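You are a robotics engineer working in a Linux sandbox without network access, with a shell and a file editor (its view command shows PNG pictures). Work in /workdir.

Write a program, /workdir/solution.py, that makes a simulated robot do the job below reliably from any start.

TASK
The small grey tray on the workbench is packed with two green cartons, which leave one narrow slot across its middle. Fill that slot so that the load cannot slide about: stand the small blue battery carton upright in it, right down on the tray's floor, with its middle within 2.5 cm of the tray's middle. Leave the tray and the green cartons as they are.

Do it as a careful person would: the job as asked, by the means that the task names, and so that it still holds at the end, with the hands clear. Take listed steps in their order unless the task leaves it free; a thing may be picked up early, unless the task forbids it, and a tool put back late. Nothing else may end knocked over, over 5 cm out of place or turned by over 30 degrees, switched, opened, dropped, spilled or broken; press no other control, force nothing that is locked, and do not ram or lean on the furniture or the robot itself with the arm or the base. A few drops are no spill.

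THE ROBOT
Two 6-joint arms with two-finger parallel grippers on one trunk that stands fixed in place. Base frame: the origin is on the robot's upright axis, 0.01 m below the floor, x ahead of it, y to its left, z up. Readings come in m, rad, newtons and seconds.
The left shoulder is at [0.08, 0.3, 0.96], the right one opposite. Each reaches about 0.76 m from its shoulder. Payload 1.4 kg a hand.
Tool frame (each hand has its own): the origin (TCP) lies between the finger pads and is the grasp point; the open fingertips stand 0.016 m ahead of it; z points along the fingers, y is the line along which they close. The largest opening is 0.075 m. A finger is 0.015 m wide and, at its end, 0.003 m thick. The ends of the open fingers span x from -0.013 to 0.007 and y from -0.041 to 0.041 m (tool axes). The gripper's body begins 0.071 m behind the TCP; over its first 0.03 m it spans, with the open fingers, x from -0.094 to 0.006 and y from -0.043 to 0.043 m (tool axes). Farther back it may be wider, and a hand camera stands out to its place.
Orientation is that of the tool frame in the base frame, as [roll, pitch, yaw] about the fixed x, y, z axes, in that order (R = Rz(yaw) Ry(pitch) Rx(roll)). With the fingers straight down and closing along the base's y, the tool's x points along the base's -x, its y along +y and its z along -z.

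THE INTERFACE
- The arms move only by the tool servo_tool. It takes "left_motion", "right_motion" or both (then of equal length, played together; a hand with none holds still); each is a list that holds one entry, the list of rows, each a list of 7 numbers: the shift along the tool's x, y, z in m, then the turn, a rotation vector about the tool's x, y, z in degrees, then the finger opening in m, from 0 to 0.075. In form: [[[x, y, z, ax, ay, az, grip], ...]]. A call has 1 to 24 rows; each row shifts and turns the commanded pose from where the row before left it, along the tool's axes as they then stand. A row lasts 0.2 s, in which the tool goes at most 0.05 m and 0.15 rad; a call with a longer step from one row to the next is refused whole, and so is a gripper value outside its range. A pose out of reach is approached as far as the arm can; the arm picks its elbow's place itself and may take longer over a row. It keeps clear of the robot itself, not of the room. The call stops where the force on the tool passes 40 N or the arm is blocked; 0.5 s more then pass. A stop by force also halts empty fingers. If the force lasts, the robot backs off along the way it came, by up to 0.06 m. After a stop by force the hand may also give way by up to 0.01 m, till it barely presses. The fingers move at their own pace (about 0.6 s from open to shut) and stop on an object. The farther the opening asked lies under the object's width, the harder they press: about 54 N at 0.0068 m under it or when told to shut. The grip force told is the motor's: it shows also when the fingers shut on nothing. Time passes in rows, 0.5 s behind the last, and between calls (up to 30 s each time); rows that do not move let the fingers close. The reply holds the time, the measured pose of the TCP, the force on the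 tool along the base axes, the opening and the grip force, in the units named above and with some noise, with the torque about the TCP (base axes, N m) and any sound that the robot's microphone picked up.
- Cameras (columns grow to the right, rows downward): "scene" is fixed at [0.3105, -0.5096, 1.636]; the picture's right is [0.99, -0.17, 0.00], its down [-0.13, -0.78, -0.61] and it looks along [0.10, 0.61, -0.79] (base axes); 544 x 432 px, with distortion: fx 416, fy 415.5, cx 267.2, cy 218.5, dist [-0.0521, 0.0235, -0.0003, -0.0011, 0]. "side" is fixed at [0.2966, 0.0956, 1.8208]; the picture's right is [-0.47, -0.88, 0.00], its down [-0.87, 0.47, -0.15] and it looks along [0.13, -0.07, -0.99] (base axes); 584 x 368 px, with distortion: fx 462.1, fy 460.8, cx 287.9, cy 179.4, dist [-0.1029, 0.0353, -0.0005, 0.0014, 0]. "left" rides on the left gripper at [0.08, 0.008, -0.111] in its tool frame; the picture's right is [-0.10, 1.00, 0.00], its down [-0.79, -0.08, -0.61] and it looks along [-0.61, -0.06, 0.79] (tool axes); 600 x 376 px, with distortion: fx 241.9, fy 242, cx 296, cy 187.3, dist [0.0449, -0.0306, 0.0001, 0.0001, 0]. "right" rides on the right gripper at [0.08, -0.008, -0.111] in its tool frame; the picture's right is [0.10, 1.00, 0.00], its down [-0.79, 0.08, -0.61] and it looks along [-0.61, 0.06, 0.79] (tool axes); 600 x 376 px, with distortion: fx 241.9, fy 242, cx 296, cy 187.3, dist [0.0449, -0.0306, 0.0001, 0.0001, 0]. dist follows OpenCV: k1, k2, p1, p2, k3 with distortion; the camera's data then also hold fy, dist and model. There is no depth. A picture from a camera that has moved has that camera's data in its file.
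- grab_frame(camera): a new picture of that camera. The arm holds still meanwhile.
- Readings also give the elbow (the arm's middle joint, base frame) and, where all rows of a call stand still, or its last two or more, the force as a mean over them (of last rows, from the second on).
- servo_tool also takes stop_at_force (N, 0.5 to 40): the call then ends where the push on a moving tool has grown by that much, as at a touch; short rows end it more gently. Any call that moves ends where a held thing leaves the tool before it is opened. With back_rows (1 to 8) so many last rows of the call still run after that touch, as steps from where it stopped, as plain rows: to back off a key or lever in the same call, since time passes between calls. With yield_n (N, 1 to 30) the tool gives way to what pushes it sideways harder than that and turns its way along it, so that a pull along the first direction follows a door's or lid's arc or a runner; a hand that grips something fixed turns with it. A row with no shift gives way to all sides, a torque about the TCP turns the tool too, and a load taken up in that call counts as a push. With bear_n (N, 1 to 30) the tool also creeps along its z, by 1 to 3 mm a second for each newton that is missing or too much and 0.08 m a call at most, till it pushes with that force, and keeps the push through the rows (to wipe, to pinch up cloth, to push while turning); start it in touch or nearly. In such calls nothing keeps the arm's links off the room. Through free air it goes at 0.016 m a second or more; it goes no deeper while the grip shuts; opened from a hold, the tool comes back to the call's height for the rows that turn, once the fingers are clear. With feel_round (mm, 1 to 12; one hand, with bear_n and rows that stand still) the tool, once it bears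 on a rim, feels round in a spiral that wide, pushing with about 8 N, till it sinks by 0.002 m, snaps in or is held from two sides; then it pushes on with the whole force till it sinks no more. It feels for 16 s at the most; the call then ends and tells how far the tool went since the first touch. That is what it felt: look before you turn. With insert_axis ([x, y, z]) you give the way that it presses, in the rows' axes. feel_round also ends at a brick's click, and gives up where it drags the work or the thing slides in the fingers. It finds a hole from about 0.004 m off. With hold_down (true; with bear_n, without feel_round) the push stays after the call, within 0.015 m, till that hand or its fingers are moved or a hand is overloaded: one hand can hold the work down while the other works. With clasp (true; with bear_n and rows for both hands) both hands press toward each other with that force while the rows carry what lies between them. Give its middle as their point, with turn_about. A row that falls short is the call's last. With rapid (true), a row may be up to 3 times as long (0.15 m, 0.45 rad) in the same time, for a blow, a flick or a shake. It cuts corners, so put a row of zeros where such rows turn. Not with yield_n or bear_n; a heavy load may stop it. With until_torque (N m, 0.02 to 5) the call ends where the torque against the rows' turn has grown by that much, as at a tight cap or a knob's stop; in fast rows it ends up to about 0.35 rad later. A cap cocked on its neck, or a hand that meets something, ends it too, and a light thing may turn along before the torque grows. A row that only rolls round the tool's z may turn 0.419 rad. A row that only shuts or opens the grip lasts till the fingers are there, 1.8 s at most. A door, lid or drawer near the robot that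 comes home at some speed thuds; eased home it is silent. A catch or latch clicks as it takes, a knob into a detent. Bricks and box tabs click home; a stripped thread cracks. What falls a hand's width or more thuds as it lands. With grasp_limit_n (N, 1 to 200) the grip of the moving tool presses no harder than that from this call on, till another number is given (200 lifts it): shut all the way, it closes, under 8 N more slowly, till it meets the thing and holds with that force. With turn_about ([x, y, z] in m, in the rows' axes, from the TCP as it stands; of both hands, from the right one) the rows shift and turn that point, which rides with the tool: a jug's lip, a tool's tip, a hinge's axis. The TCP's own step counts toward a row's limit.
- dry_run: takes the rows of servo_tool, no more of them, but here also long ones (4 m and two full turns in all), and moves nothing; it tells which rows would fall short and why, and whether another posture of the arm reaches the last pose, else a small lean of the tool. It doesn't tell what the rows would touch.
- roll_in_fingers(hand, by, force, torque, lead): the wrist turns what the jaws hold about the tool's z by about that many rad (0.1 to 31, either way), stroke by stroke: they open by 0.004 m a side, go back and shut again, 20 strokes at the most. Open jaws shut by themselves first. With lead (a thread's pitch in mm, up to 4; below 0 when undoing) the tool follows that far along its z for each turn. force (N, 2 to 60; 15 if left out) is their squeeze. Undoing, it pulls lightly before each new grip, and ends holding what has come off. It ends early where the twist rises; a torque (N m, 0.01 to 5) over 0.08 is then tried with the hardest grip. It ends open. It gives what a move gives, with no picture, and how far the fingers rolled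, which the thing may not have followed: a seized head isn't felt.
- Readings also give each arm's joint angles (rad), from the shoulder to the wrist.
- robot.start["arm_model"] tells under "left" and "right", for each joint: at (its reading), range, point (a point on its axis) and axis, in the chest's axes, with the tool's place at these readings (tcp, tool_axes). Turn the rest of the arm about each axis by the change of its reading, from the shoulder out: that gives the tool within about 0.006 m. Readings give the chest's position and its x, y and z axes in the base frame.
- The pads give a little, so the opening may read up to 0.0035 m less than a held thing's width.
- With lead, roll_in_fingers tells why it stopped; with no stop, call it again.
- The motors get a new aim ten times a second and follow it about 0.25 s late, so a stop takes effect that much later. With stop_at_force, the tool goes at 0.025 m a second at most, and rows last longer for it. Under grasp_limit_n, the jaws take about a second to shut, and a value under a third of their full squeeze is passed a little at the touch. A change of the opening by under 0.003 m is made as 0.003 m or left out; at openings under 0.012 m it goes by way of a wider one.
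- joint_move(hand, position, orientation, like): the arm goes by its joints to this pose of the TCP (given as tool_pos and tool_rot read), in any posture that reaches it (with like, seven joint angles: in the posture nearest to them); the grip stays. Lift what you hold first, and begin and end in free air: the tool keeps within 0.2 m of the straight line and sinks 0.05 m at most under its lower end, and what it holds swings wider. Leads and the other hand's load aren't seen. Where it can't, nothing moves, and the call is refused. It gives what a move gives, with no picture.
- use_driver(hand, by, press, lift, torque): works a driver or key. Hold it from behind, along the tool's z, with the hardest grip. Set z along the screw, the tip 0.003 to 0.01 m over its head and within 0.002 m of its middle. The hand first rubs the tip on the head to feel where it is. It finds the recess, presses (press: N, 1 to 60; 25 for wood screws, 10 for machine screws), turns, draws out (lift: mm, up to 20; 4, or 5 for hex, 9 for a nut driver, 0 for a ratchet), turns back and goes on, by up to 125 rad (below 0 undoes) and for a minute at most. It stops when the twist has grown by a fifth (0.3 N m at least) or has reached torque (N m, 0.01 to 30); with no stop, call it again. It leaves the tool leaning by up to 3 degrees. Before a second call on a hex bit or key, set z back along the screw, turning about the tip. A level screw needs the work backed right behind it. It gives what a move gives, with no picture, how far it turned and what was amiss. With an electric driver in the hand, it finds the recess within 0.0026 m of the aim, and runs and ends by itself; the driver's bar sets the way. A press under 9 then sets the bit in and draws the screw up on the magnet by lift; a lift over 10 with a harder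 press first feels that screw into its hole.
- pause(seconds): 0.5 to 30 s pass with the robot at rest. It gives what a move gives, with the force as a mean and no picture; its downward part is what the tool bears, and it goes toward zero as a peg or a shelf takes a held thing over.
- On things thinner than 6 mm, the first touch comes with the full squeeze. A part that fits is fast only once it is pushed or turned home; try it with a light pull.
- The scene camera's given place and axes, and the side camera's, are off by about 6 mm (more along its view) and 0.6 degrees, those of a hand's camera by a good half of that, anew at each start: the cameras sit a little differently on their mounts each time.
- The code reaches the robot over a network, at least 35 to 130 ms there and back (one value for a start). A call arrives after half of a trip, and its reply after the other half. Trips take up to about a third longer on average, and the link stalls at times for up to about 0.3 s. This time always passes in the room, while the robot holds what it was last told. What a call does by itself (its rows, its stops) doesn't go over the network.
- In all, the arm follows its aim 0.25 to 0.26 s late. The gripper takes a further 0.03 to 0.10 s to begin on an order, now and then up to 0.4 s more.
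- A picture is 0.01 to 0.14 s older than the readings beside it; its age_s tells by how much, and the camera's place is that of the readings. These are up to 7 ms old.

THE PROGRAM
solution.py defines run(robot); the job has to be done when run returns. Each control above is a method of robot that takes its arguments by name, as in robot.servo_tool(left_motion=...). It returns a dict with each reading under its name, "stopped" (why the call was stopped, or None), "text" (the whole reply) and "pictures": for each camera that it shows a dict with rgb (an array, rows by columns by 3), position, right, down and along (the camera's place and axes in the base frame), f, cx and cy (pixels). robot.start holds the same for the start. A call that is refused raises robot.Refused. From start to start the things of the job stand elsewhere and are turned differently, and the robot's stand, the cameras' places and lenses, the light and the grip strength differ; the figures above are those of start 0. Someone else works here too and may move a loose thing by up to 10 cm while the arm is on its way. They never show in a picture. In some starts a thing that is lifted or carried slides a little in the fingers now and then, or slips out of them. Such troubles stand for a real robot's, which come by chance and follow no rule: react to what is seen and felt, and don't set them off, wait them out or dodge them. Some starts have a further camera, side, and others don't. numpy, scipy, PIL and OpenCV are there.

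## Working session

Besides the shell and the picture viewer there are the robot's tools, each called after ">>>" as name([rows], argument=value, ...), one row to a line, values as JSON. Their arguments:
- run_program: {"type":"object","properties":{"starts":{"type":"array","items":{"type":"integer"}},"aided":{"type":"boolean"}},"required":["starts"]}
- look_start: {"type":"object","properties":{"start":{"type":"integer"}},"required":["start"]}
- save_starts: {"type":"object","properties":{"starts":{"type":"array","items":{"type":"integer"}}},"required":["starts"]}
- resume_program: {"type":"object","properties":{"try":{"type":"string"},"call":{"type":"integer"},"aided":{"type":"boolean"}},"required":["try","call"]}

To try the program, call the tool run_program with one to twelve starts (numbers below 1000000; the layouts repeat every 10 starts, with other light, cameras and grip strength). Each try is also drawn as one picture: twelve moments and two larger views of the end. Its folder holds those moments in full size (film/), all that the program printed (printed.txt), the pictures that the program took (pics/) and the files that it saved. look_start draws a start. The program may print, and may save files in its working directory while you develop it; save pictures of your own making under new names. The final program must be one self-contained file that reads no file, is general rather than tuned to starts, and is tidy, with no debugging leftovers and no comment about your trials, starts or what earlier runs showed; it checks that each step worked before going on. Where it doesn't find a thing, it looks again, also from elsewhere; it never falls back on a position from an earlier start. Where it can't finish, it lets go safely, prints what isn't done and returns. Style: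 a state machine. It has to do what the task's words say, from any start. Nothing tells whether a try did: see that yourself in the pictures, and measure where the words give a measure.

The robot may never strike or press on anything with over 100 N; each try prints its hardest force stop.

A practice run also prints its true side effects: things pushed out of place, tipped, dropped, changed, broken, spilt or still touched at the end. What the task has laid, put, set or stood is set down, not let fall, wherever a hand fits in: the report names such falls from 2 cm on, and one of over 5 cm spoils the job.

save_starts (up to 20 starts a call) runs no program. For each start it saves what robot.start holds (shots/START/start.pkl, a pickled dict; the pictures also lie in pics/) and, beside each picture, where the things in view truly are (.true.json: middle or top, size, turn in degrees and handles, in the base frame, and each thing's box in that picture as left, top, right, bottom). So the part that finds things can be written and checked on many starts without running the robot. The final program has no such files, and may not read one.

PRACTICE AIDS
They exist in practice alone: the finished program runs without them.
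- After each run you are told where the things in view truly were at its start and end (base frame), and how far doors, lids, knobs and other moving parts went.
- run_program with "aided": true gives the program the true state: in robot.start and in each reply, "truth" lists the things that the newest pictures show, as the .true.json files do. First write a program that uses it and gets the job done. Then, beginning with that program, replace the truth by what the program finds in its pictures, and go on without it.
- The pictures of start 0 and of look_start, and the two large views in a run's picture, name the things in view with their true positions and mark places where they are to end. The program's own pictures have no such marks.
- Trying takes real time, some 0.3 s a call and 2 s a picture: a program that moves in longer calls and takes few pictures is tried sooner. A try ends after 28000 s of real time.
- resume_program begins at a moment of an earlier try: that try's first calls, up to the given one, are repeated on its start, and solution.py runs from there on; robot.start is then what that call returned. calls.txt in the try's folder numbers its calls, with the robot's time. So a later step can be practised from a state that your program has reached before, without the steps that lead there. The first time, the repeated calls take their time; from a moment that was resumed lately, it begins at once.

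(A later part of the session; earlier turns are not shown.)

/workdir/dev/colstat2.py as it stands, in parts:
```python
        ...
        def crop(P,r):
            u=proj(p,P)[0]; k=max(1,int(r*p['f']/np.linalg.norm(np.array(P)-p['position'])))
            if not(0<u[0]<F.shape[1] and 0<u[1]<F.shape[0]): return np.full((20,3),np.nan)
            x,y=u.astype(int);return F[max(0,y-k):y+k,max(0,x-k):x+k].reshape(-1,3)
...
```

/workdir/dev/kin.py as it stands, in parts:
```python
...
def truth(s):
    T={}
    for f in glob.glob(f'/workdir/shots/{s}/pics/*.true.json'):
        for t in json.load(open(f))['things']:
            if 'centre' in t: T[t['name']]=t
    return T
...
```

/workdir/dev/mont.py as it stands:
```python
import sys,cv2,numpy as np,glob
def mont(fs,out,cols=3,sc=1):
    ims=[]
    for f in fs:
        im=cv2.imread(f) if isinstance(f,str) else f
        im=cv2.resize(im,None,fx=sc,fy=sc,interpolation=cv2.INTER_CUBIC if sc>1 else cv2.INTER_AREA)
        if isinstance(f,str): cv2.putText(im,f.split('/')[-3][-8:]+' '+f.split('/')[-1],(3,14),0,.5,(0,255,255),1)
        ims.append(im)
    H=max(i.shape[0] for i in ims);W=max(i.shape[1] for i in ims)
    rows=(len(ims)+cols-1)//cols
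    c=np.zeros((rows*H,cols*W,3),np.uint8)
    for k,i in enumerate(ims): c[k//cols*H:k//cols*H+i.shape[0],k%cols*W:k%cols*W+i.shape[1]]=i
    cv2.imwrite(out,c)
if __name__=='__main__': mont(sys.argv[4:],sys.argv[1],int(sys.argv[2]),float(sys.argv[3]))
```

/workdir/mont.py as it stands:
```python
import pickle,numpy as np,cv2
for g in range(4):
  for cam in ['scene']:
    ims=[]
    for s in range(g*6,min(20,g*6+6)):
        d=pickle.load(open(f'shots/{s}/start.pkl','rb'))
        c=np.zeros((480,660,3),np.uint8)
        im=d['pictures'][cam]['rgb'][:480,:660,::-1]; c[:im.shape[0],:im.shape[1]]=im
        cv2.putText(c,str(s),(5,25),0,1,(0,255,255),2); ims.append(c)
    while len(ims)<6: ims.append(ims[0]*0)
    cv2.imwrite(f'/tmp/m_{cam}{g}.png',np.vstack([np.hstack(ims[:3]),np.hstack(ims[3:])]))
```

View /tmp/a.png

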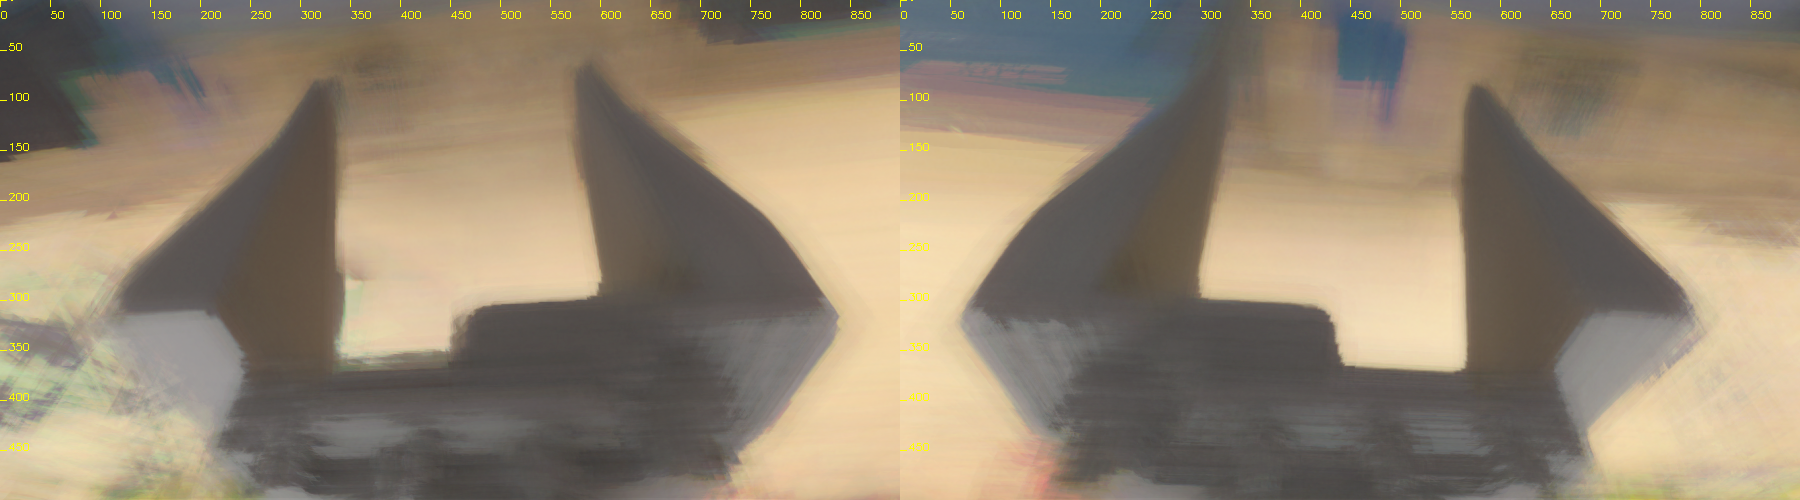

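```bash
cd /workdir/dev; cat > fing2.py <<'E'
from kin import *
np.set_printoptions(precision=4,suppress=True,linewidth=200)
for s in(10,12):
    h,log=pickle.load(open(f'../runs/006_start{s}/log.pkl','rb'));O=[]
    for tag,r in log:
        if 'time' in r: d=r
        elif h in r['pictures']:
            p=r['pictures'][h];R=Rot.from_euler('xyz',d[h+'_tool_rot']).as_matrix()
            O.append(np.r_[R.T@(p['position']-d[h+'_tool_pos']),R.T@p['right'],R.T@p['along']])
    print(h,np.mean(O,0),np.std(O,0))
def bp(sg,pts,ax,val):
    R=np.array([[-.0976*sg,.9952,0],[-.787,-.077*sg,-.612],[-.609,-.060*sg,.7908]]).T;c=np.array([.08,.008*sg,-.111])
    d=np.c_[(np.array(pts)-[450,130])/484,np.ones(len(pts))]@R.T
    return c+d*((val-c[ax])/d[:,ax])[:,None]
print(bp(1,[(335,82),(336,150),(336,250),(338,365)],1,-.0375));print(bp(1,[(581,64),(575,110),(584,200),(600,290)],1,.0375))
print(bp(-1,[(570,88),(562,150),(562,250),(566,365)],1,.0375));print(bp(-1,[(322,64),(326,120),(314,200),(299,290)],1,-.0375))
print(bp(1,[(318,80),(275,143),(200,216),(125,285),(110,315)],0,.006));print(bp(1,[(594,62),(640,115),(700,163),(765,213),(838,318)],0,.006))
print(bp(-1,[(585,88),(625,140),(700,210),(785,295),(795,315)],0,.006));print(bp(-1,[(260,112),(200,160),(135,212),(63,318)],0,.006))
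E
python3 fing2.py
```

```text
left [ 0.082   0.0084 -0.1111 -0.0979  0.9952  0.0005 -0.6092 -0.0603  0.7908] [0.0003 0.0003 0.0003 0.001  0.0001 0.0006 0.0006 0.0009 0.0005]
right [ 0.0803 -0.0083 -0.1121  0.0961  0.9954 -0.0005 -0.6083  0.0591  0.7915] [0.0002 0.0001 0.0003 0.0007 0.0001 0.0007 0.0007 0.0007 0.0006]
[[ 0.     -0.0375  0.0231]
 [-0.0146 -0.0375  0.006 ]
 [-0.0334 -0.0375 -0.0182]
 [-0.0545 -0.0375 -0.0425]]
[[ 0.0091  0.0375  0.0063]
 [-0.0087  0.0375  0.0092]
 [-0.0282  0.0375 -0.0096]
 [-0.039   0.0375 -0.0331]]
[[ 0.0017  0.0375  0.017 ]
 [-0.016   0.0375  0.0077]
 [-0.0349  0.0375 -0.017 ]
 [-0.0511  0.0375 -0.0441]]
[[ 0.0072 -0.0375  0.0097]
 [-0.0127 -0.0375  0.0096]
 [-0.0261 -0.0375 -0.0116]
 [-0.0379 -0.0375 -0.0339]]
[[ 0.006  -0.0398  0.0151]
 [ 0.006  -0.0445 -0.0147]
 [ 0.006  -0.0543 -0.0387]
 [ 0.006  -0.062  -0.0557]
 [ 0.006  -0.0614 -0.062 ]]
[[ 0.006   0.0426  0.012 ]
 [ 0.006   0.0476 -0.0148]
 [ 0.006   0.0546 -0.0333]
 [ 0.006   0.0606 -0.0481]
 [ 0.006   0.0608 -0.0698]]
[[ 0.006   0.0397  0.0106]
 [ 0.006   0.0449 -0.0134]
 [ 0.006   0.0551 -0.0369]
 [ 0.006   0.0628 -0.0578]
 [ 0.006   0.0624 -0.062 ]]
[[ 0.006  -0.0479 -0.0136]
 [ 0.006  -0.0549 -0.0323]
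 [ 0.006  -0.0608 -0.0479]
 [ 0.006  -0.0606 -0.0698]]
```

```bash
mkdir -p /workdir/dev/parts; cd /workdir/dev; cat > parts/1_head.py <<'E'
"""Stand the blue battery carton in the slot between the two green cartons of the grey tray.

The fixed cameras find tray and carton roughly.  All close work is steered by the hand
camera, which measures carton and slot against the fingers, so that it does not matter that
the arm's readings are some millimetres and degrees off.  `Job` is the state machine.
"""
from collections import namedtuple
from itertools import combinations, product

import cv2
import numpy as np
from scipy.spatial.transform import Rotation

# Sizes in metres.  The tray's x runs along its slot, the carton's x along its length.
CARTON_SIZE = np.array([0.060, 0.030, 0.055])
TRAY_SIZE = np.array([0.110, 0.150, 0.040])
GREEN_SIZE = np.array([0.080, 0.055, 0.030])
WALL = 0.003
GREEN_TOP = WALL + GREEN_SIZE[2]

WIDE_OPEN = 0.075
SQUEEZE = 20.0
UP = np.array([0.0, 0.0, 1.0])
DEG = np.pi / 180


# ---------------------------------------------------------------- geometry

def turn(vector):
    return Rotation.from_rotvec(vector).as_matrix()


def turn_vector(matrix):
    return Rotation.from_matrix(matrix).as_rotvec()


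def pose_of(position=(0, 0, 0), axes=np.eye(3)):
    """A 4x4 pose, or a stack of them."""
    position, axes = np.asarray(position, float), np.asarray(axes, float)
    pose = np.zeros(np.broadcast_shapes(position.shape[:-1], axes.shape[:-2]) + (4, 4))
    pose[..., :3, :3], pose[..., :3, 3], pose[..., 3, 3] = axes, position, 1
    return pose


def standing(position, yaw):
    return pose_of(position, turn(np.multiply.outer(yaw, UP)))


def yaw_of(pose):
    return np.arctan2(pose[1, 0], pose[0, 0])


def inverse(pose):
    return np.linalg.inv(pose)


def apply(pose, points):
    return points @ np.swapaxes(pose[..., :3, :3], -1, -2) + pose[..., None, :3, 3]


def shifted(pose, shift):
    return pose_of(shift) @ pose


def nudged(pose, step):
    """The pose after a shift and a turn (six numbers) along its own axes."""
    return pose @ pose_of(step[..., :3], turn(step[..., 3:]))


def difference(pose, other):
    """The step that nudges `pose` into `other`."""
    relative = inverse(pose) @ other
    return np.concatenate([relative[..., :3, 3], turn_vector(relative[..., :3, :3])], axis=-1)


def spread(shift, degrees):
    """Six tolerances: shifts in metres and turns in degrees, each one number or three."""
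    return np.r_[np.ones(3) * shift, np.ones(3) * degrees * DEG]


def ramp(value, zero, one):
    return np.clip((value - zero) / (one - zero), 0, 1)


class Box:
    SIGNS = np.array(list(product((-1, 1), repeat=3)))
    EDGES = np.array([pair for pair in combinations(range(8), 2) if pair[0] ^ pair[1] in (1, 2, 4)])

    def __init__(self, size, middle=(0, 0, 0)):
        self.size, self.middle = np.array(size, float), np.array(middle, float)
        self.corners = self.middle + self.SIGNS * self.size / 2

    def grown(self, margin):
        return Box(self.size + 2 * np.asarray(margin), self.middle)

    def distance(self, points):
        return np.linalg.norm(np.maximum(np.abs(points - self.middle) - self.size / 2, 0), axis=-1)

    def edges(self, eye):
        """Each edge in sight from `eye`: its ends, and the normals of a seen and of its other face."""
        for i, j in self.EDGES:
            shared = (self.SIGNS[i] + self.SIGNS[j]) / 2
            normals = np.diag(shared)[shared != 0]
            facing = normals @ (eye - self.corners[i]) > 0
            if facing.any():
                seen, other = normals[::-1] if facing[1] else normals
                yield self.corners[i], self.corners[j], seen, other, not facing.all()


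E
cat > parts/2_vision.py <<'E'
# ---------------------------------------------------------------- pictures

SEEN, BLUE, GREEN, WOOD, LIGHT = range(5)
BRIGHTER, BLUER, GREYER = range(3)

# A straight piece of a model's outline; `channel` rises across it in the direction `toward`.
Edge = namedtuple("Edge", "start end toward channel weight")
Sighting = namedtuple("Sighting", "model pose score")


class View:
    """An undistorted picture, its camera's pose, and what each pixel's colour speaks for."""

    def __init__(self, picture, pose=None):
        self.pose = self.stated_pose(picture) if pose is None else pose
        self.focal = np.array([picture["f"], picture.get("fy", picture["f"])])
        self.centre = np.array([picture["cx"], picture["cy"]])
        self.height, self.width = picture["rgb"].shape[:2]
        matrix = np.r_[np.c_[np.diag(self.focal), self.centre], [[0, 0, 1]]]
        lens = np.array(picture.get("dist", np.zeros(5)), float)
        table = cv2.initUndistortRectifyMap(matrix, lens, None, matrix, (self.width, self.height), cv2.CV_32F)
        rgb = cv2.remap(np.float32(picture["rgb"]), *table, cv2.INTER_LINEAR, borderMode=cv2.BORDER_REPLICATE)
        self.seen = np.ones((self.height, self.width), np.uint8)

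        red, green, blue = cv2.split(cv2.GaussianBlur(rgb, (0, 0), 0.6))
        redness, blueness = np.log((red + 10) / (green + 10)), np.log((blue + 10) / (green + 10))
        is_blue = ramp(blueness - 0.4 * np.maximum(redness, 0), 0.03, 0.17) * ramp(redness + 0.5 * blueness, -0.08, 0.04)
        is_green = ramp(-redness, 0.06, 0.15) * ramp(-blueness, 0.05, 0.15) * ramp(blueness - redness, -0.7, -0.5)
        is_warm = ramp(redness - blueness, 0.1, 0.22) * ramp(redness, -0.12, -0.05) * ramp(redness, 0.6, 0.45)
        bench_level = np.percentile(green[is_warm >= is_warm.max() / 2], 70) + 1
        is_wood = is_warm * ramp(green / bench_level, 0.4, 0.6)
        is_light = (1 - is_wood) * ramp(green / bench_level, 0.45, 0.8)
        self.classes = np.dstack([np.ones_like(red), is_blue, is_green, is_wood, is_light])
        self.channels = np.float32(np.dstack([green, 1.5 * blue - 0.5 * red - green, blue - red]) / bench_level)
        self.running_sums = None

    @staticmethod
    def stated_pose(picture):
        axes = np.column_stack([picture["right"], picture["down"], picture["along"]])
        return pose_of(picture["position"], turn(turn_vector(axes)))

    def pixels(self, pose, points):
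        local = apply(inverse(self.pose) @ pose, points)
        return local[..., :2] / np.maximum(local[..., 2:], 0.01) * self.focal + self.centre

    def eye(self, pose):
        """The camera's place in the frame `pose`."""
        return (inverse(pose) @ self.pose)[:3, 3]

    def sample(self, image, pixels):
        """Interpolated values at a rows-by-columns table of pixels; zero outside the picture."""
        return cv2.remap(np.float32(image), np.float32(pixels), None, cv2.INTER_LINEAR)

    def hide(self, pose, points):
        """Leave out what lies behind the convex hull of these points."""
        hull = cv2.convexHull(np.int32(np.round(self.pixels(pose, points))))
        cv2.fillConvexPoly(self.seen, hull, 0)
        self.running_sums = None

    def cover(self, poses, box):
        """For each pose, the sums of the colour classes over the box's silhouette, and its area."""
        if self.running_sums is None:
            sums = np.cumsum(self.classes * self.seen[..., None], axis=1)
            self.running_sums = np.pad(sums, ((1, 1), (1, 0), (0, 0)))
        corners = np.float32(self.pixels(poses, box.corners))
        top, depth = corners[..., 1].min(1), np.ptp(corners[..., 1], axis=1)
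        lines = 16
        rows = top[:, None] + depth[:, None] * np.float32(np.arange(lines) + 0.5) / lines
        a, b = corners[:, None, Box.EDGES[:, 0]], corners[:, None, Box.EDGES[:, 1]]
        share = (rows[..., None] - a[..., 1]) / (b[..., 1] - a[..., 1] + 1e-9)
        columns = np.where((share >= 0) & (share <= 1), a[..., 0] + share * (b[..., 0] - a[..., 0]), np.nan)
        ends = np.nan_to_num([np.fmin.reduce(columns, axis=2), np.fmax.reduce(columns, axis=2)])
        part, whole = np.modf(np.clip(ends + 0.5, 0, self.width - 0.01))
        row, column = np.clip(np.round(rows) + 1, 0, self.height + 1).astype(int), whole.astype(int)
        before, after = self.running_sums[row, column], self.running_sums[row, column + 1]
        left, right = before + part[..., None] * (after - before)
        return (right - left).mean(1) * depth[:, None], (ends[1] - ends[0]).mean(1) * depth


def shares(sums):
    return sums / (np.maximum(sums[:, [SEEN]], 0) + 3)


class Carton:
    """The battery carton as it rests on one of its faces; the origin is its middle."""
    colour, convincing = BLUE, 0.45

    def __init__(self, size):
        self.box = Box(size)
        self.rest = size[2] / 2

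    def score(self, view, poses):
        body, area = view.cover(poses, self.box)
        ring = view.cover(poses, self.box.grown(0.007))[0] - body
        contrast = shares(body) - shares(ring)
        in_sight = ramp(body[:, SEEN] / (area + 1), 0.1, 0.45)
        return (contrast[:, BLUE] - 0.5 * contrast[:, WOOD] - 0.5 * contrast[:, GREEN]) * in_sight

    def edges(self, eye):
        for start, end, seen, other, is_outline in self.box.edges(eye):
            if is_outline:
                yield Edge(start, end, -seen - other, BLUER, 1.0)
            elif seen[2] > 0:
                yield Edge(start, end, seen - other, BRIGHTER, 0.5)


class Tray:
    """The tray with its green cartons; the origin is the middle of its underside."""
    colour, convincing, rest = GREEN, 0.8, 0.0
    box = Box(TRAY_SIZE, UP * TRAY_SIZE[2] / 2)
    tops = [Box(GREEN_SIZE * [1, 1, 0], [0, side * ((TRAY_SIZE[1] - GREEN_SIZE[1]) / 2 - WALL), GREEN_TOP])
            for side in (-1, 1)]

    def score(self, view, poses):
        whole, area = view.cover(poses, self.box)
        ring = shares(view.cover(poses, self.box.grown(0.01))[0] - whole)
        one, two = (view.cover(poses, top)[0] for top in self.tops)
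        both_green = np.minimum(shares(one)[:, GREEN], shares(two)[:, GREEN])
        tops_stand_out = shares(one + two)[:, LIGHT] - shares(whole - one - two)[:, LIGHT]
        on_wood = ring[:, WOOD] - shares(whole)[:, WOOD] - ring[:, GREEN]
        in_sight = ramp(whole[:, SEEN] / (area + 1), 0.05, 0.3)
        return (0.5 * ramp(both_green, 0, 0.45) + tops_stand_out + 0.5 * on_wood) * ramp(both_green, 0, 0.15) * in_sight

    def edges(self, eye):
        for start, end, seen, other, is_outline in self.box.edges(eye):
            if is_outline:
                yield Edge(start, end, -seen - other, GREYER, 0.5)
        if eye[2] < TRAY_SIZE[2] + 0.01:
            return
        opening = np.outer([-1, 1], TRAY_SIZE / 2 - WALL) * [1, 1, 0] + UP * TRAY_SIZE[2]
        low, high = eye + (opening - eye) * (eye[2] - GREEN_TOP) / (eye[2] - TRAY_SIZE[2])
        for top in self.tops:
            for axis, side in product((0, 1), (-1, 1)):
                outward, along = side * np.eye(3)[axis], np.eye(3)[1 - axis]
                middle = top.middle + outward * top.size / 2
                if low[axis] - 0.0005 < middle[axis] < high[axis] + 0.0005:
                    start, end = (np.clip(middle + way * along * top.size / 2, low, high) for way in (-1, 1))
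                    yield Edge(start, end, -outward, BRIGHTER, 1.0)


class OpenFingers:
    """The outline of the wide open fingers in the tool frame, as the hand camera sees it."""
    INNER = np.array([[-0.004, 0, 0.016], [-0.013, 0, 0.009], [-0.029, 0, -0.011], [-0.038, 0, -0.027]])
    OUTER = np.array([[0.006, 0.003, 0.015], [0.006, 0.0085, -0.014], [0.006, 0.017, -0.035], [0.006, 0.0235, -0.051]])

    def finger(self, side, opening):
        return [(line + [0, opening / 2, 0]) * [1, side, 1] for line in (self.INNER, self.OUTER)]

    def edges(self, eye):
        for side in (-1, 1):
            for line, away in zip(self.finger(side, WIDE_OPEN), (-side, side)):
                for start, end in zip(line, line[1:]):
                    yield Edge(start, end, np.array([0, away, 0]), BRIGHTER, 1.0)


UPRIGHT, FLAT, ON_END = (Carton(CARTON_SIZE[order]) for order in ([0, 1, 2], [0, 2, 1], [2, 1, 0]))
TRAY = Tray()
FINGERS = OpenFingers()


def search(view, model, seeds, slack):
    """The best fitting pose that lies within about `slack` of one of the seeds."""
    random = np.random.default_rng(0)
    origins = seeds[np.argsort(-model.score(view, seeds))[:30]]
    steps = np.zeros((len(origins), 6))
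    for scale in np.geomspace(1, 0.06, 12):
        parents = np.r_[np.arange(len(origins)), random.integers(len(origins), size=400)]
        jitter = random.normal(size=(len(parents), 6)) * scale
        jitter[:len(origins)] = 0
        origins, steps = origins[parents], steps[parents] + jitter
        scores = model.score(view, nudged(origins, steps * slack)) - 0.004 * (steps ** 2).sum(1)
        best = np.argsort(-scores)[:20]
        origins, steps = origins[best], steps[best]
    return Sighting(model, nudged(origins[0], steps[0] * slack), scores.max())


def scan(view, model, low, high, slack):
    """Search for a thing that stands anywhere between two corners, turned any way."""
    places = np.array(list(product(*(np.arange(a, b + 1e-6, step) for a, b, step in zip(low, high, (0.012, 0.012, 0.03))))))
    places = places + UP * model.rest
    sums, area = view.cover(pose_of(places), model.box)
    around = view.cover(pose_of(places), model.box.grown(0.025))[0] - sums
    promise = (sums[:, model.colour] - shares(around)[:, model.colour] * sums[:, SEEN]) / (area + 3)
    places = places[np.argsort(-promise)[:max(150, len(places) // 25)]]
    seeds = standing(places[:, None], np.arange(0, 180, 15) * DEG).reshape(-1, 4, 4)
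    return search(view, model, seeds, slack)


def edge_points(view, model, pose):
    """Points along the model's edges, each with its edge's direction, `toward`, channel and weight."""
    table = [np.zeros((0, 11))]
    for edge in model.edges(view.eye(pose)):
        ends = view.pixels(pose, np.array([edge.start, edge.end]))
        count = int(min(np.linalg.norm(ends[1] - ends[0]) / 3, 40))
        way = edge.end - edge.start
        points = edge.start + np.outer(np.arange(1, count + 1) / (count + 1), way)
        rest = np.r_[way / (np.linalg.norm(way) + 1e-9), edge.toward, edge.channel, edge.weight]
        table.append(np.c_[points, np.tile(rest, (count, 1))])
    table = np.vstack(table)
    return table[:, :3], table[:, 3:6], table[:, 6:9], table[:, 9].astype(int), table[:, 10]


def fit_edges(view, model, pose, expected, slack, reaches=(6, 4, 3, 2)):
    """Draw the model's edges onto the picture's; gives the pose and the share of edges that match."""
    matching = 0.0
    for reach in reaches:
        points, ways, towards, channels, weights = edge_points(view, model, pose)
        if len(points) < 10:
            return pose, 0.0
        pixels = view.pixels(pose, points)
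        along = view.pixels(pose, points + 1e-4 * ways) - pixels
        along /= np.linalg.norm(along, axis=1, keepdims=True) + 1e-12
        across = along[:, ::-1] * [1, -1]
        across *= np.sign((across * (view.pixels(pose, points + 1e-4 * towards) - pixels)).sum(1, keepdims=True))

        offsets = np.arange(-reach - 1, reach + 1.1, 0.5)
        probes = pixels[:, None] + offsets[:, None] * across[:, None]
        each = np.arange(len(points))
        profile = np.mean([view.sample(view.channels, probes + k * along[:, None])[each, :, channels] for k in (-1, 0, 1)], axis=0)
        slope = np.gradient(profile, 0.5, axis=1)
        peak = 1 + np.argmax((slope * np.exp(-0.5 * (offsets / reach) ** 2))[:, 1:-1], axis=1)
        before, at, after = (slope[each, peak + k] for k in (-1, 0, 1))
        found = offsets[peak] + 0.5 * np.clip((after - before) / (2 * np.maximum(2 * at - before - after, 1e-6)), -1, 1)
        targets = pixels + found[:, None] * across
        in_sight = view.sample(view.seen, probes).min(1) > 0.99
        strength = ramp(at, 0.01, 0.05) * in_sight

        for _ in range(4):
            trials = nudged(pose, np.r_[np.zeros((1, 6)), np.eye(6) * 1e-5])
            misses = ((view.pixels(trials, points) - targets) * across).sum(2)
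            strays = difference(expected, trials) / slack
            trust = np.sqrt(weights * strength) / (1 + (misses[0] / (0.6 * reach)) ** 2)
            errors = np.c_[misses * trust, strays]
            pose = nudged(pose, np.linalg.lstsq((errors[1:] - errors[0]).T / 1e-5, -errors[0], rcond=None)[0])
        matching = np.sum((np.abs(misses[0]) < 1.2) & (strength > 0.1)) / max(in_sight.sum(), 20)
    return pose, matching


E
cat > build.sh <<'E'
cd /workdir/dev; cat parts/*.py > sol.py
E
sh build.sh
cat > t_fixed.py <<'E'
from sol import *
from kin import truth
import pickle,time,sys
from multiprocessing import Pool
def one(s):
    d=pickle.load(open(f'../shots/{s}/start.pkl','rb'));T=truth(s);o=[]
    for c in('scene','side'):
        t0=time.time();v=View(d['pictures'][c])
        z0=T['used ball tray']['foot_top_z'][0]
        a=scan(v,TRAY,[.3,-.5,.80],[.85,.5,.92],spread([.01,.01,.015],[.3,.3,8]))
        p,m=fit_edges(v,TRAY,a.pose,standing(a.pose[:3,3],yaw_of(a.pose)),spread(.03,[.6,.6,10]),(3,2,2))
        b=scan(v,UPRIGHT,[.3,-.5,p[2,3]],[.85,.5,p[2,3]],spread([.008,.008,.002],[.3,.3,10]))
        q,m2=fit_edges(v,UPRIGHT,b.pose,b.pose,spread([.01,.01,.001],[.6,.6,10]),(2,2))
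        e=lambda P,n,dz,dy:np.r_[(P[:3,3]+[0,0,dz]-T[n]['centre'])*1e3,(yaw_of(P)/DEG-T[n]['yaw']+dy+90)%180-90]
        o.append(np.r_[s,c=='side',a.score,m,e(a.pose,'used ball tray',.02,90),e(p,'used ball tray',.02,90),b.score,m2,e(b.pose,'battery carton',0,0),e(q,'battery carton',0,0)[3],time.time()-t0])
    return o
if __name__=='__main__':
    O=np.array(sum(Pool(2).map(one,range(60)),[]));np.set_printoptions(precision=2,suppress=True,linewidth=250)
    bad=(np.abs(O[:,8:11]).max(1)>35)|(np.abs(O[:,14:17]).max(1)>35)|(O[:,2]<1)|(O[:,12]<.6)
    for r in O[bad]: print(' '.join('%.2f'%x if i in(2,3,12,13) else '%d'%x for i,x in enumerate(r)))
    for k in(0,1):
        G=O[~bad&(O[:,1]==k)][:,2:];print(G.mean(0));print(G.std(0))
E
export OMP_NUM_THREADS=1; time python3 t_fixed.py
```

```text
11 0 1.72 0.99 9 37 -29 0 0 18 -5 0 0.43 0.61 2 17 -3 10 1 0
14 0 0.94 0.20 135 -427 -84 0 125 -427 -92 2 0.93 0.60 32 -110 -90 1 1 0
21 0 0.73 0.29 343 -309 80 -78 352 -315 79 -70 0.76 0.46 -44 91 78 23 24 0
26 0 1.67 0.83 -14 2 -1 0 -11 0 2 0 0.83 0.28 -46 -303 4 89 89 0
27 1 0.53 0.04 251 -332 -62 -70 252 -333 -63 -70 0.90 0.95 23 -10 -63 0 0 0
[ 1.65  0.96  0.26 -0.06 -2.29 -0.04 -0.41  3.74 -5.32 -0.13  1.    0.96 -0.6   3.04 -5.7  -0.09  0.01  0.6 ]
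[ 0.12  0.06 10.34 13.26 16.97  1.01  7.6   8.61  8.74  0.45  0.16  0.06  7.52  8.84  8.74  4.29  0.76  0.03]
[ 1.65  0.96  0.73 -1.56  8.56  0.02  3.32  0.29 -5.3  -0.02  1.07  0.96  4.14 -1.33 -5.64 -0.1  -0.02  0.59]
[ 0.1   0.05  5.92  4.55 14.67  0.85  4.63  4.76  5.73  0.33  0.11  0.06  5.05  4.95  5.72  2.13  0.57  0.02]
real	0m38.664s
user	1m5.800s
sys	0m5.381s
```

```bash
cd /workdir/dev; cat > draw.py <<'E'
from sol import *
def undist(p):
    K=np.array([[p['f'],0,p['cx']],[0,p['fy'],p['cy']],[0,0,1]])
    return cv2.undistort(p['rgb'],K,np.array(p['dist']))
def draw(p,v,items,txt='',S=2,crop=None):
    im=cv2.resize(undist(p)[:,:,::-1],None,fx=S,fy=S,interpolation=cv2.INTER_CUBIC)
    for model,pose,col in items:
        for e in model.edges(v.eye(pose)):
            a,b=np.int32(np.clip(((v.pixels(pose,np.array([e.start,e.end]))+.5)*S-.5)*16,-1e6,1e6))
            cv2.line(im,tuple(a),tuple(b),col,1,cv2.LINE_AA,4)
    if crop: im=im[int(crop[1]*S):int(crop[3]*S),int(crop[0]*S):int(crop[2]*S)].copy()
    for k,t in enumerate(txt.split('\n')[::-1]):
        cv2.putText(im,t,(3,im.shape[0]-6-16*k),0,.5,(0,0,0),3);cv2.putText(im,t,(3,im.shape[0]-6-16*k),0,.5,(0,255,255),1)
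    return im
E
cat > t_hand.py <<'E'
from draw import *
import pickle,time
from mont import mont
np.set_printoptions(precision=1,suppress=True,linewidth=250)
ims=[];fi=[]
f=lambda a:' '.join('%5.1f'%x for x in a)
for s in range(10,20):
    h,log=pickle.load(open(f'../runs/006_start{s}/log.pkl','rb'));mount=None;T={}
    for tag,r in log:
        T.update({t['name']:t for t in r.get('truth',[]) if 'centre' in t})
        if 'time' in r: d=r;continue
        p=r['pictures'][h];tool=pose_of(d[h+'_tool_pos'],Rotation.from_euler('xyz',d[h+'_tool_rot']).as_matrix())
        if tag in('view','pre','pre2','g'):
            v=View(p);fp,m=fit_edges(v,FINGERS,tool,tool,spread(.004,.3),(20,12,6,3,2))
            if s<13: print(s,tag,'fingers',f(difference(tool,fp)/spread(.001,1)),'%.2f'%m)
            if mount is None: mount=inverse(fp)@v.pose;fi.append(draw(p,v,[(FINGERS,fp,(0,255,255))],str(s),1,(100,130,520,310)))
        v=View(p,tool@mount)
        t=T['used ball tray'];b=T['battery carton']
        tt=standing(np.array(t['centre'])-[0,0,.02],(t['yaw']+90)*DEG);bb=standing(b['centre'],b['yaw']*DEG)
        if tag in('view','pre','pre2','g'): M,P=UPRIGHT,bb
        elif tag in('hover','hover2','hover3','in','back'):
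            M,P=TRAY,tt
            if s!=12: v.seen[40:200,250:335]=0
        else: continue
        c=P[:3,3]-UP*M.rest
        a=scan(v,M,c-[.11,.11,0],c+[.11,.11,0],spread(.01,[3,3,8]))
        q,m=fit_edges(v,M,a.pose,standing(a.pose[:3,3],yaw_of(a.pose)),spread(.02,[4,4,10]))
        def err(q):
            if (q[:3,0]@P[:3,0])<0: q=q@standing([0,0,0],np.pi)
            true_tool=P@inverse(q)@tool
            return np.r_[(true_tool[:3,3]-tool[:3,3])*1e3,turn_vector(true_tool[:3,:3]@tool[:3,:3].T)/DEG]
        if s in(10,11,14,19): print(s,'%-6s'%tag,'%.2f %.2f'%(a.score,m),f(err(a.pose)),'|',f(err(q)))
        if tag in('view','g','hover2','in') and s in(10,11,13,14,16,19): ims.append(draw(p,v,[(M,a.pose,(0,0,255)),(M,q,(255,255,0))],f'{s} {tag} {a.score:.2f} {m:.2f}',1.2,(100,0,500,200)))
mont(ims,'/tmp/a.png',4);mont(fi,'/tmp/b.png',4)
E
python3 t_hand.py
```

```text
10 view fingers  -2.7   0.3  -5.3  -0.0  -0.5   0.0 0.79
10 view   1.17 0.91  -1.7  -7.9  16.6   0.7  -0.4  -1.4 |  -8.6  -5.6  11.6   1.6  -2.5  -3.1
10 pre fingers  -2.6   0.4  -5.1   0.0  -0.6  -0.1 0.84
10 pre    1.16 1.00  -3.4  -5.9  11.8   1.7   1.0  -4.7 |  -8.4  -6.6   9.5   1.9  -3.0  -3.7
10 pre2 fingers  -2.6  -0.3  -5.4   0.1  -0.5  -0.1 0.83
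10 pre2   1.18 0.95  -3.9  -6.2   6.7   2.5  -1.4  -2.9 |  -6.4  -5.6   9.6   2.0  -2.1  -3.5
10 g fingers  -2.2   0.1  -5.2   0.0  -0.5  -0.0 0.78
10 g      1.10 1.00  -6.8  -6.2   8.9   2.4  -2.0  -4.6 |  -6.6  -5.4   8.0   2.1  -2.7  -4.0
10 hover  2757.38 0.08  46.4  -7.5 -48.2  10.5  -3.4  56.1 |  37.0  -4.7 -40.8   0.9  -7.1  51.7
10 hover2 2018.34 0.25  24.7 -37.9 -10.7   4.4   3.5 -19.8 |  33.2 -33.9 -11.9   3.8   9.4 -21.1
10 hover3 2436.59 0.20  28.9 -40.8 -22.6  -3.1   1.2 -24.5 |  30.2 -25.0 -17.7  -7.1  -3.7 -13.4
10 in     2074.16 0.34  40.3 -43.3 -17.4   2.9   8.8 -14.1 |  30.0 -18.5  -4.4  -1.8  -0.6  -3.2
10 back   2.33 0.22   6.4 -20.3   7.2   3.7  -3.5 -22.7 |   4.6 -20.7  11.8   8.3  -4.3 -20.5
11 view fingers   0.4  -0.7   2.7   0.2  -0.3  -0.0 0.88
11 view   0.86 1.00 -10.7  -1.6   2.9  -0.1  -0.6   1.7 |  -6.3  -1.2   0.4  -0.8  -0.4   2.1
11 pre fingers   0.5  -0.7   2.8   0.1  -0.3   0.0 0.78
11 pre    0.89 1.00  -3.6  -0.2   2.8  -0.9   0.6   2.9 |  -6.0  -0.1   0.3  -0.8  -0.8   2.4
11 pre2 fingers   0.3  -0.9   3.5   0.2  -0.3  -0.1 0.83
11 pre2   1.38 0.91  -8.2  -3.5   3.5   1.0  -1.0   4.3 |  -6.0  -0.7   0.3  -0.5  -1.0   2.8
11 g fingers   0.3  -0.8   2.7   0.2  -0.4  -0.1 0.78
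11 g      0.87 0.60  -8.6  -6.6   8.9  -1.0   3.5 -11.7 |  -3.7  -7.2   8.9  -0.9   2.2 -12.1
11 hover  890.26 0.23  31.0  32.9 -10.9  -5.5  10.2  29.1 |  21.0  11.2  -3.4   2.1   2.7  22.9
11 hover2 3192.48 0.19  11.9  22.7 -23.4   2.1  -1.4  33.6 |   7.0  21.1 -21.9   0.5  -3.8  33.0
11 hover3 1880.72 0.20   1.5  26.7 -19.4  -2.4  -2.3  42.4 |   2.0  24.1 -17.4  -0.4  -1.9  42.8
11 in     714.24 0.14   3.9   8.6 -10.4   5.4  -3.7  35.3 |   3.9   8.6 -10.7   4.3  -3.1  35.8
11 back   1.46 1.00  -4.9 -13.8   3.9   1.8  -1.0   0.1 |  -1.0  -4.8   0.9   0.2  -0.9   2.4
12 view fingers  -3.4  -0.6   2.6   0.5   0.0  -0.2 0.74
12 pre fingers  -3.0  -0.2   0.5   0.3  -0.2  -0.1 0.77
12 pre2 fingers  -2.7  -0.3   0.1   0.3  -0.2  -0.1 0.74
12 g fingers  -2.2  -0.3  -0.4   0.4  -0.3  -0.1 0.78
14 view   1.04 0.96  -9.7 -14.1   2.3   0.1   3.6   1.5 |  -2.8  -7.8  -5.2  -3.6   1.9   1.6
14 pre    1.05 0.94  -4.4  -5.1  -7.2  -3.6   2.0  -0.1 |  -1.9  -5.7  -7.2  -3.8   1.9   1.0
14 pre2   1.25 0.91  -3.3 -11.6  -4.1   1.1   2.0   2.0 |  -2.5  -6.1  -7.9  -3.1   1.8   1.9
14 g      0.92 0.74 -65.0  32.9 -13.6  -4.8  -1.2 -40.4 | -58.5  43.0  -9.0  -2.0   3.9 -48.0
14 hover  1255.51 0.16  33.5  18.3 -28.5  -7.0   1.2  29.1 |  34.4   7.9 -29.5   4.5  -2.7  34.5
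14 hover2 436.44 0.13 -57.6 -42.7   4.0   2.6  -4.6  69.2 | -58.9 -43.0  13.7   2.3  -0.6  65.6
14 hover3 2013.73 0.15  19.0  12.4  -7.7  -4.4   2.9  34.0 |  17.1  12.1  -8.4  -5.5   2.7  31.5
14 in     2.13 0.80  18.9  -3.0 -16.2  -2.5   3.7   8.2 |   5.1  -6.8 -12.2  -3.8   2.3   1.7
14 back   1.73 0.78   5.8  -8.4 -12.0  -1.6   1.4   2.9 |   4.4  -5.3 -11.1  -3.7   2.4   2.1
19 view   0.74 0.71 -101.2 -69.6   5.4   2.3  -2.9  13.9 | -91.3 -65.1  -1.7   2.7  -3.2  13.3
19 pre    0.60 0.98   9.6   0.6  -6.3   1.1   1.3  -5.8 |   4.5  -0.9  -5.5   1.8   1.0  -1.8
19 pre2   1.15 0.48  24.6   1.4   1.1   2.7   1.8   2.0 |  27.6   2.5   2.1   2.9   0.3   3.5
19 g      6626.46 0.18  89.2  31.2 -19.9  -0.6   3.4  22.4 |  91.6  26.7  -8.3   6.4  -0.5  17.6
19 hover  1150.36 0.14 -14.6 -12.2 -20.6  -0.6  -4.6 -47.8 | -15.8  -7.1 -18.5  -4.3  -5.4 -47.4
19 hover2 2639.02 0.19  -8.3   8.8 -19.6  -5.1  -0.3  32.0 |  -5.5   9.0 -19.3  -2.7   1.2  33.0
19 hover3 1.34 0.54 -28.1  -0.9  -0.2  -2.1  -0.8 -11.8 | -19.6   1.3   0.1  -5.5   1.4  -7.2
19 in     368.76 0.16  22.7 -54.2 -14.1   0.6   3.7 -63.9 |   7.0 -52.7  -8.0  -4.8   3.1 -82.8
19 back   1.46 0.60 -41.5   8.5  -6.5  -1.2  -4.0 -20.6 | -19.9  -3.9   0.9  -3.3   2.5  -6.9
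```

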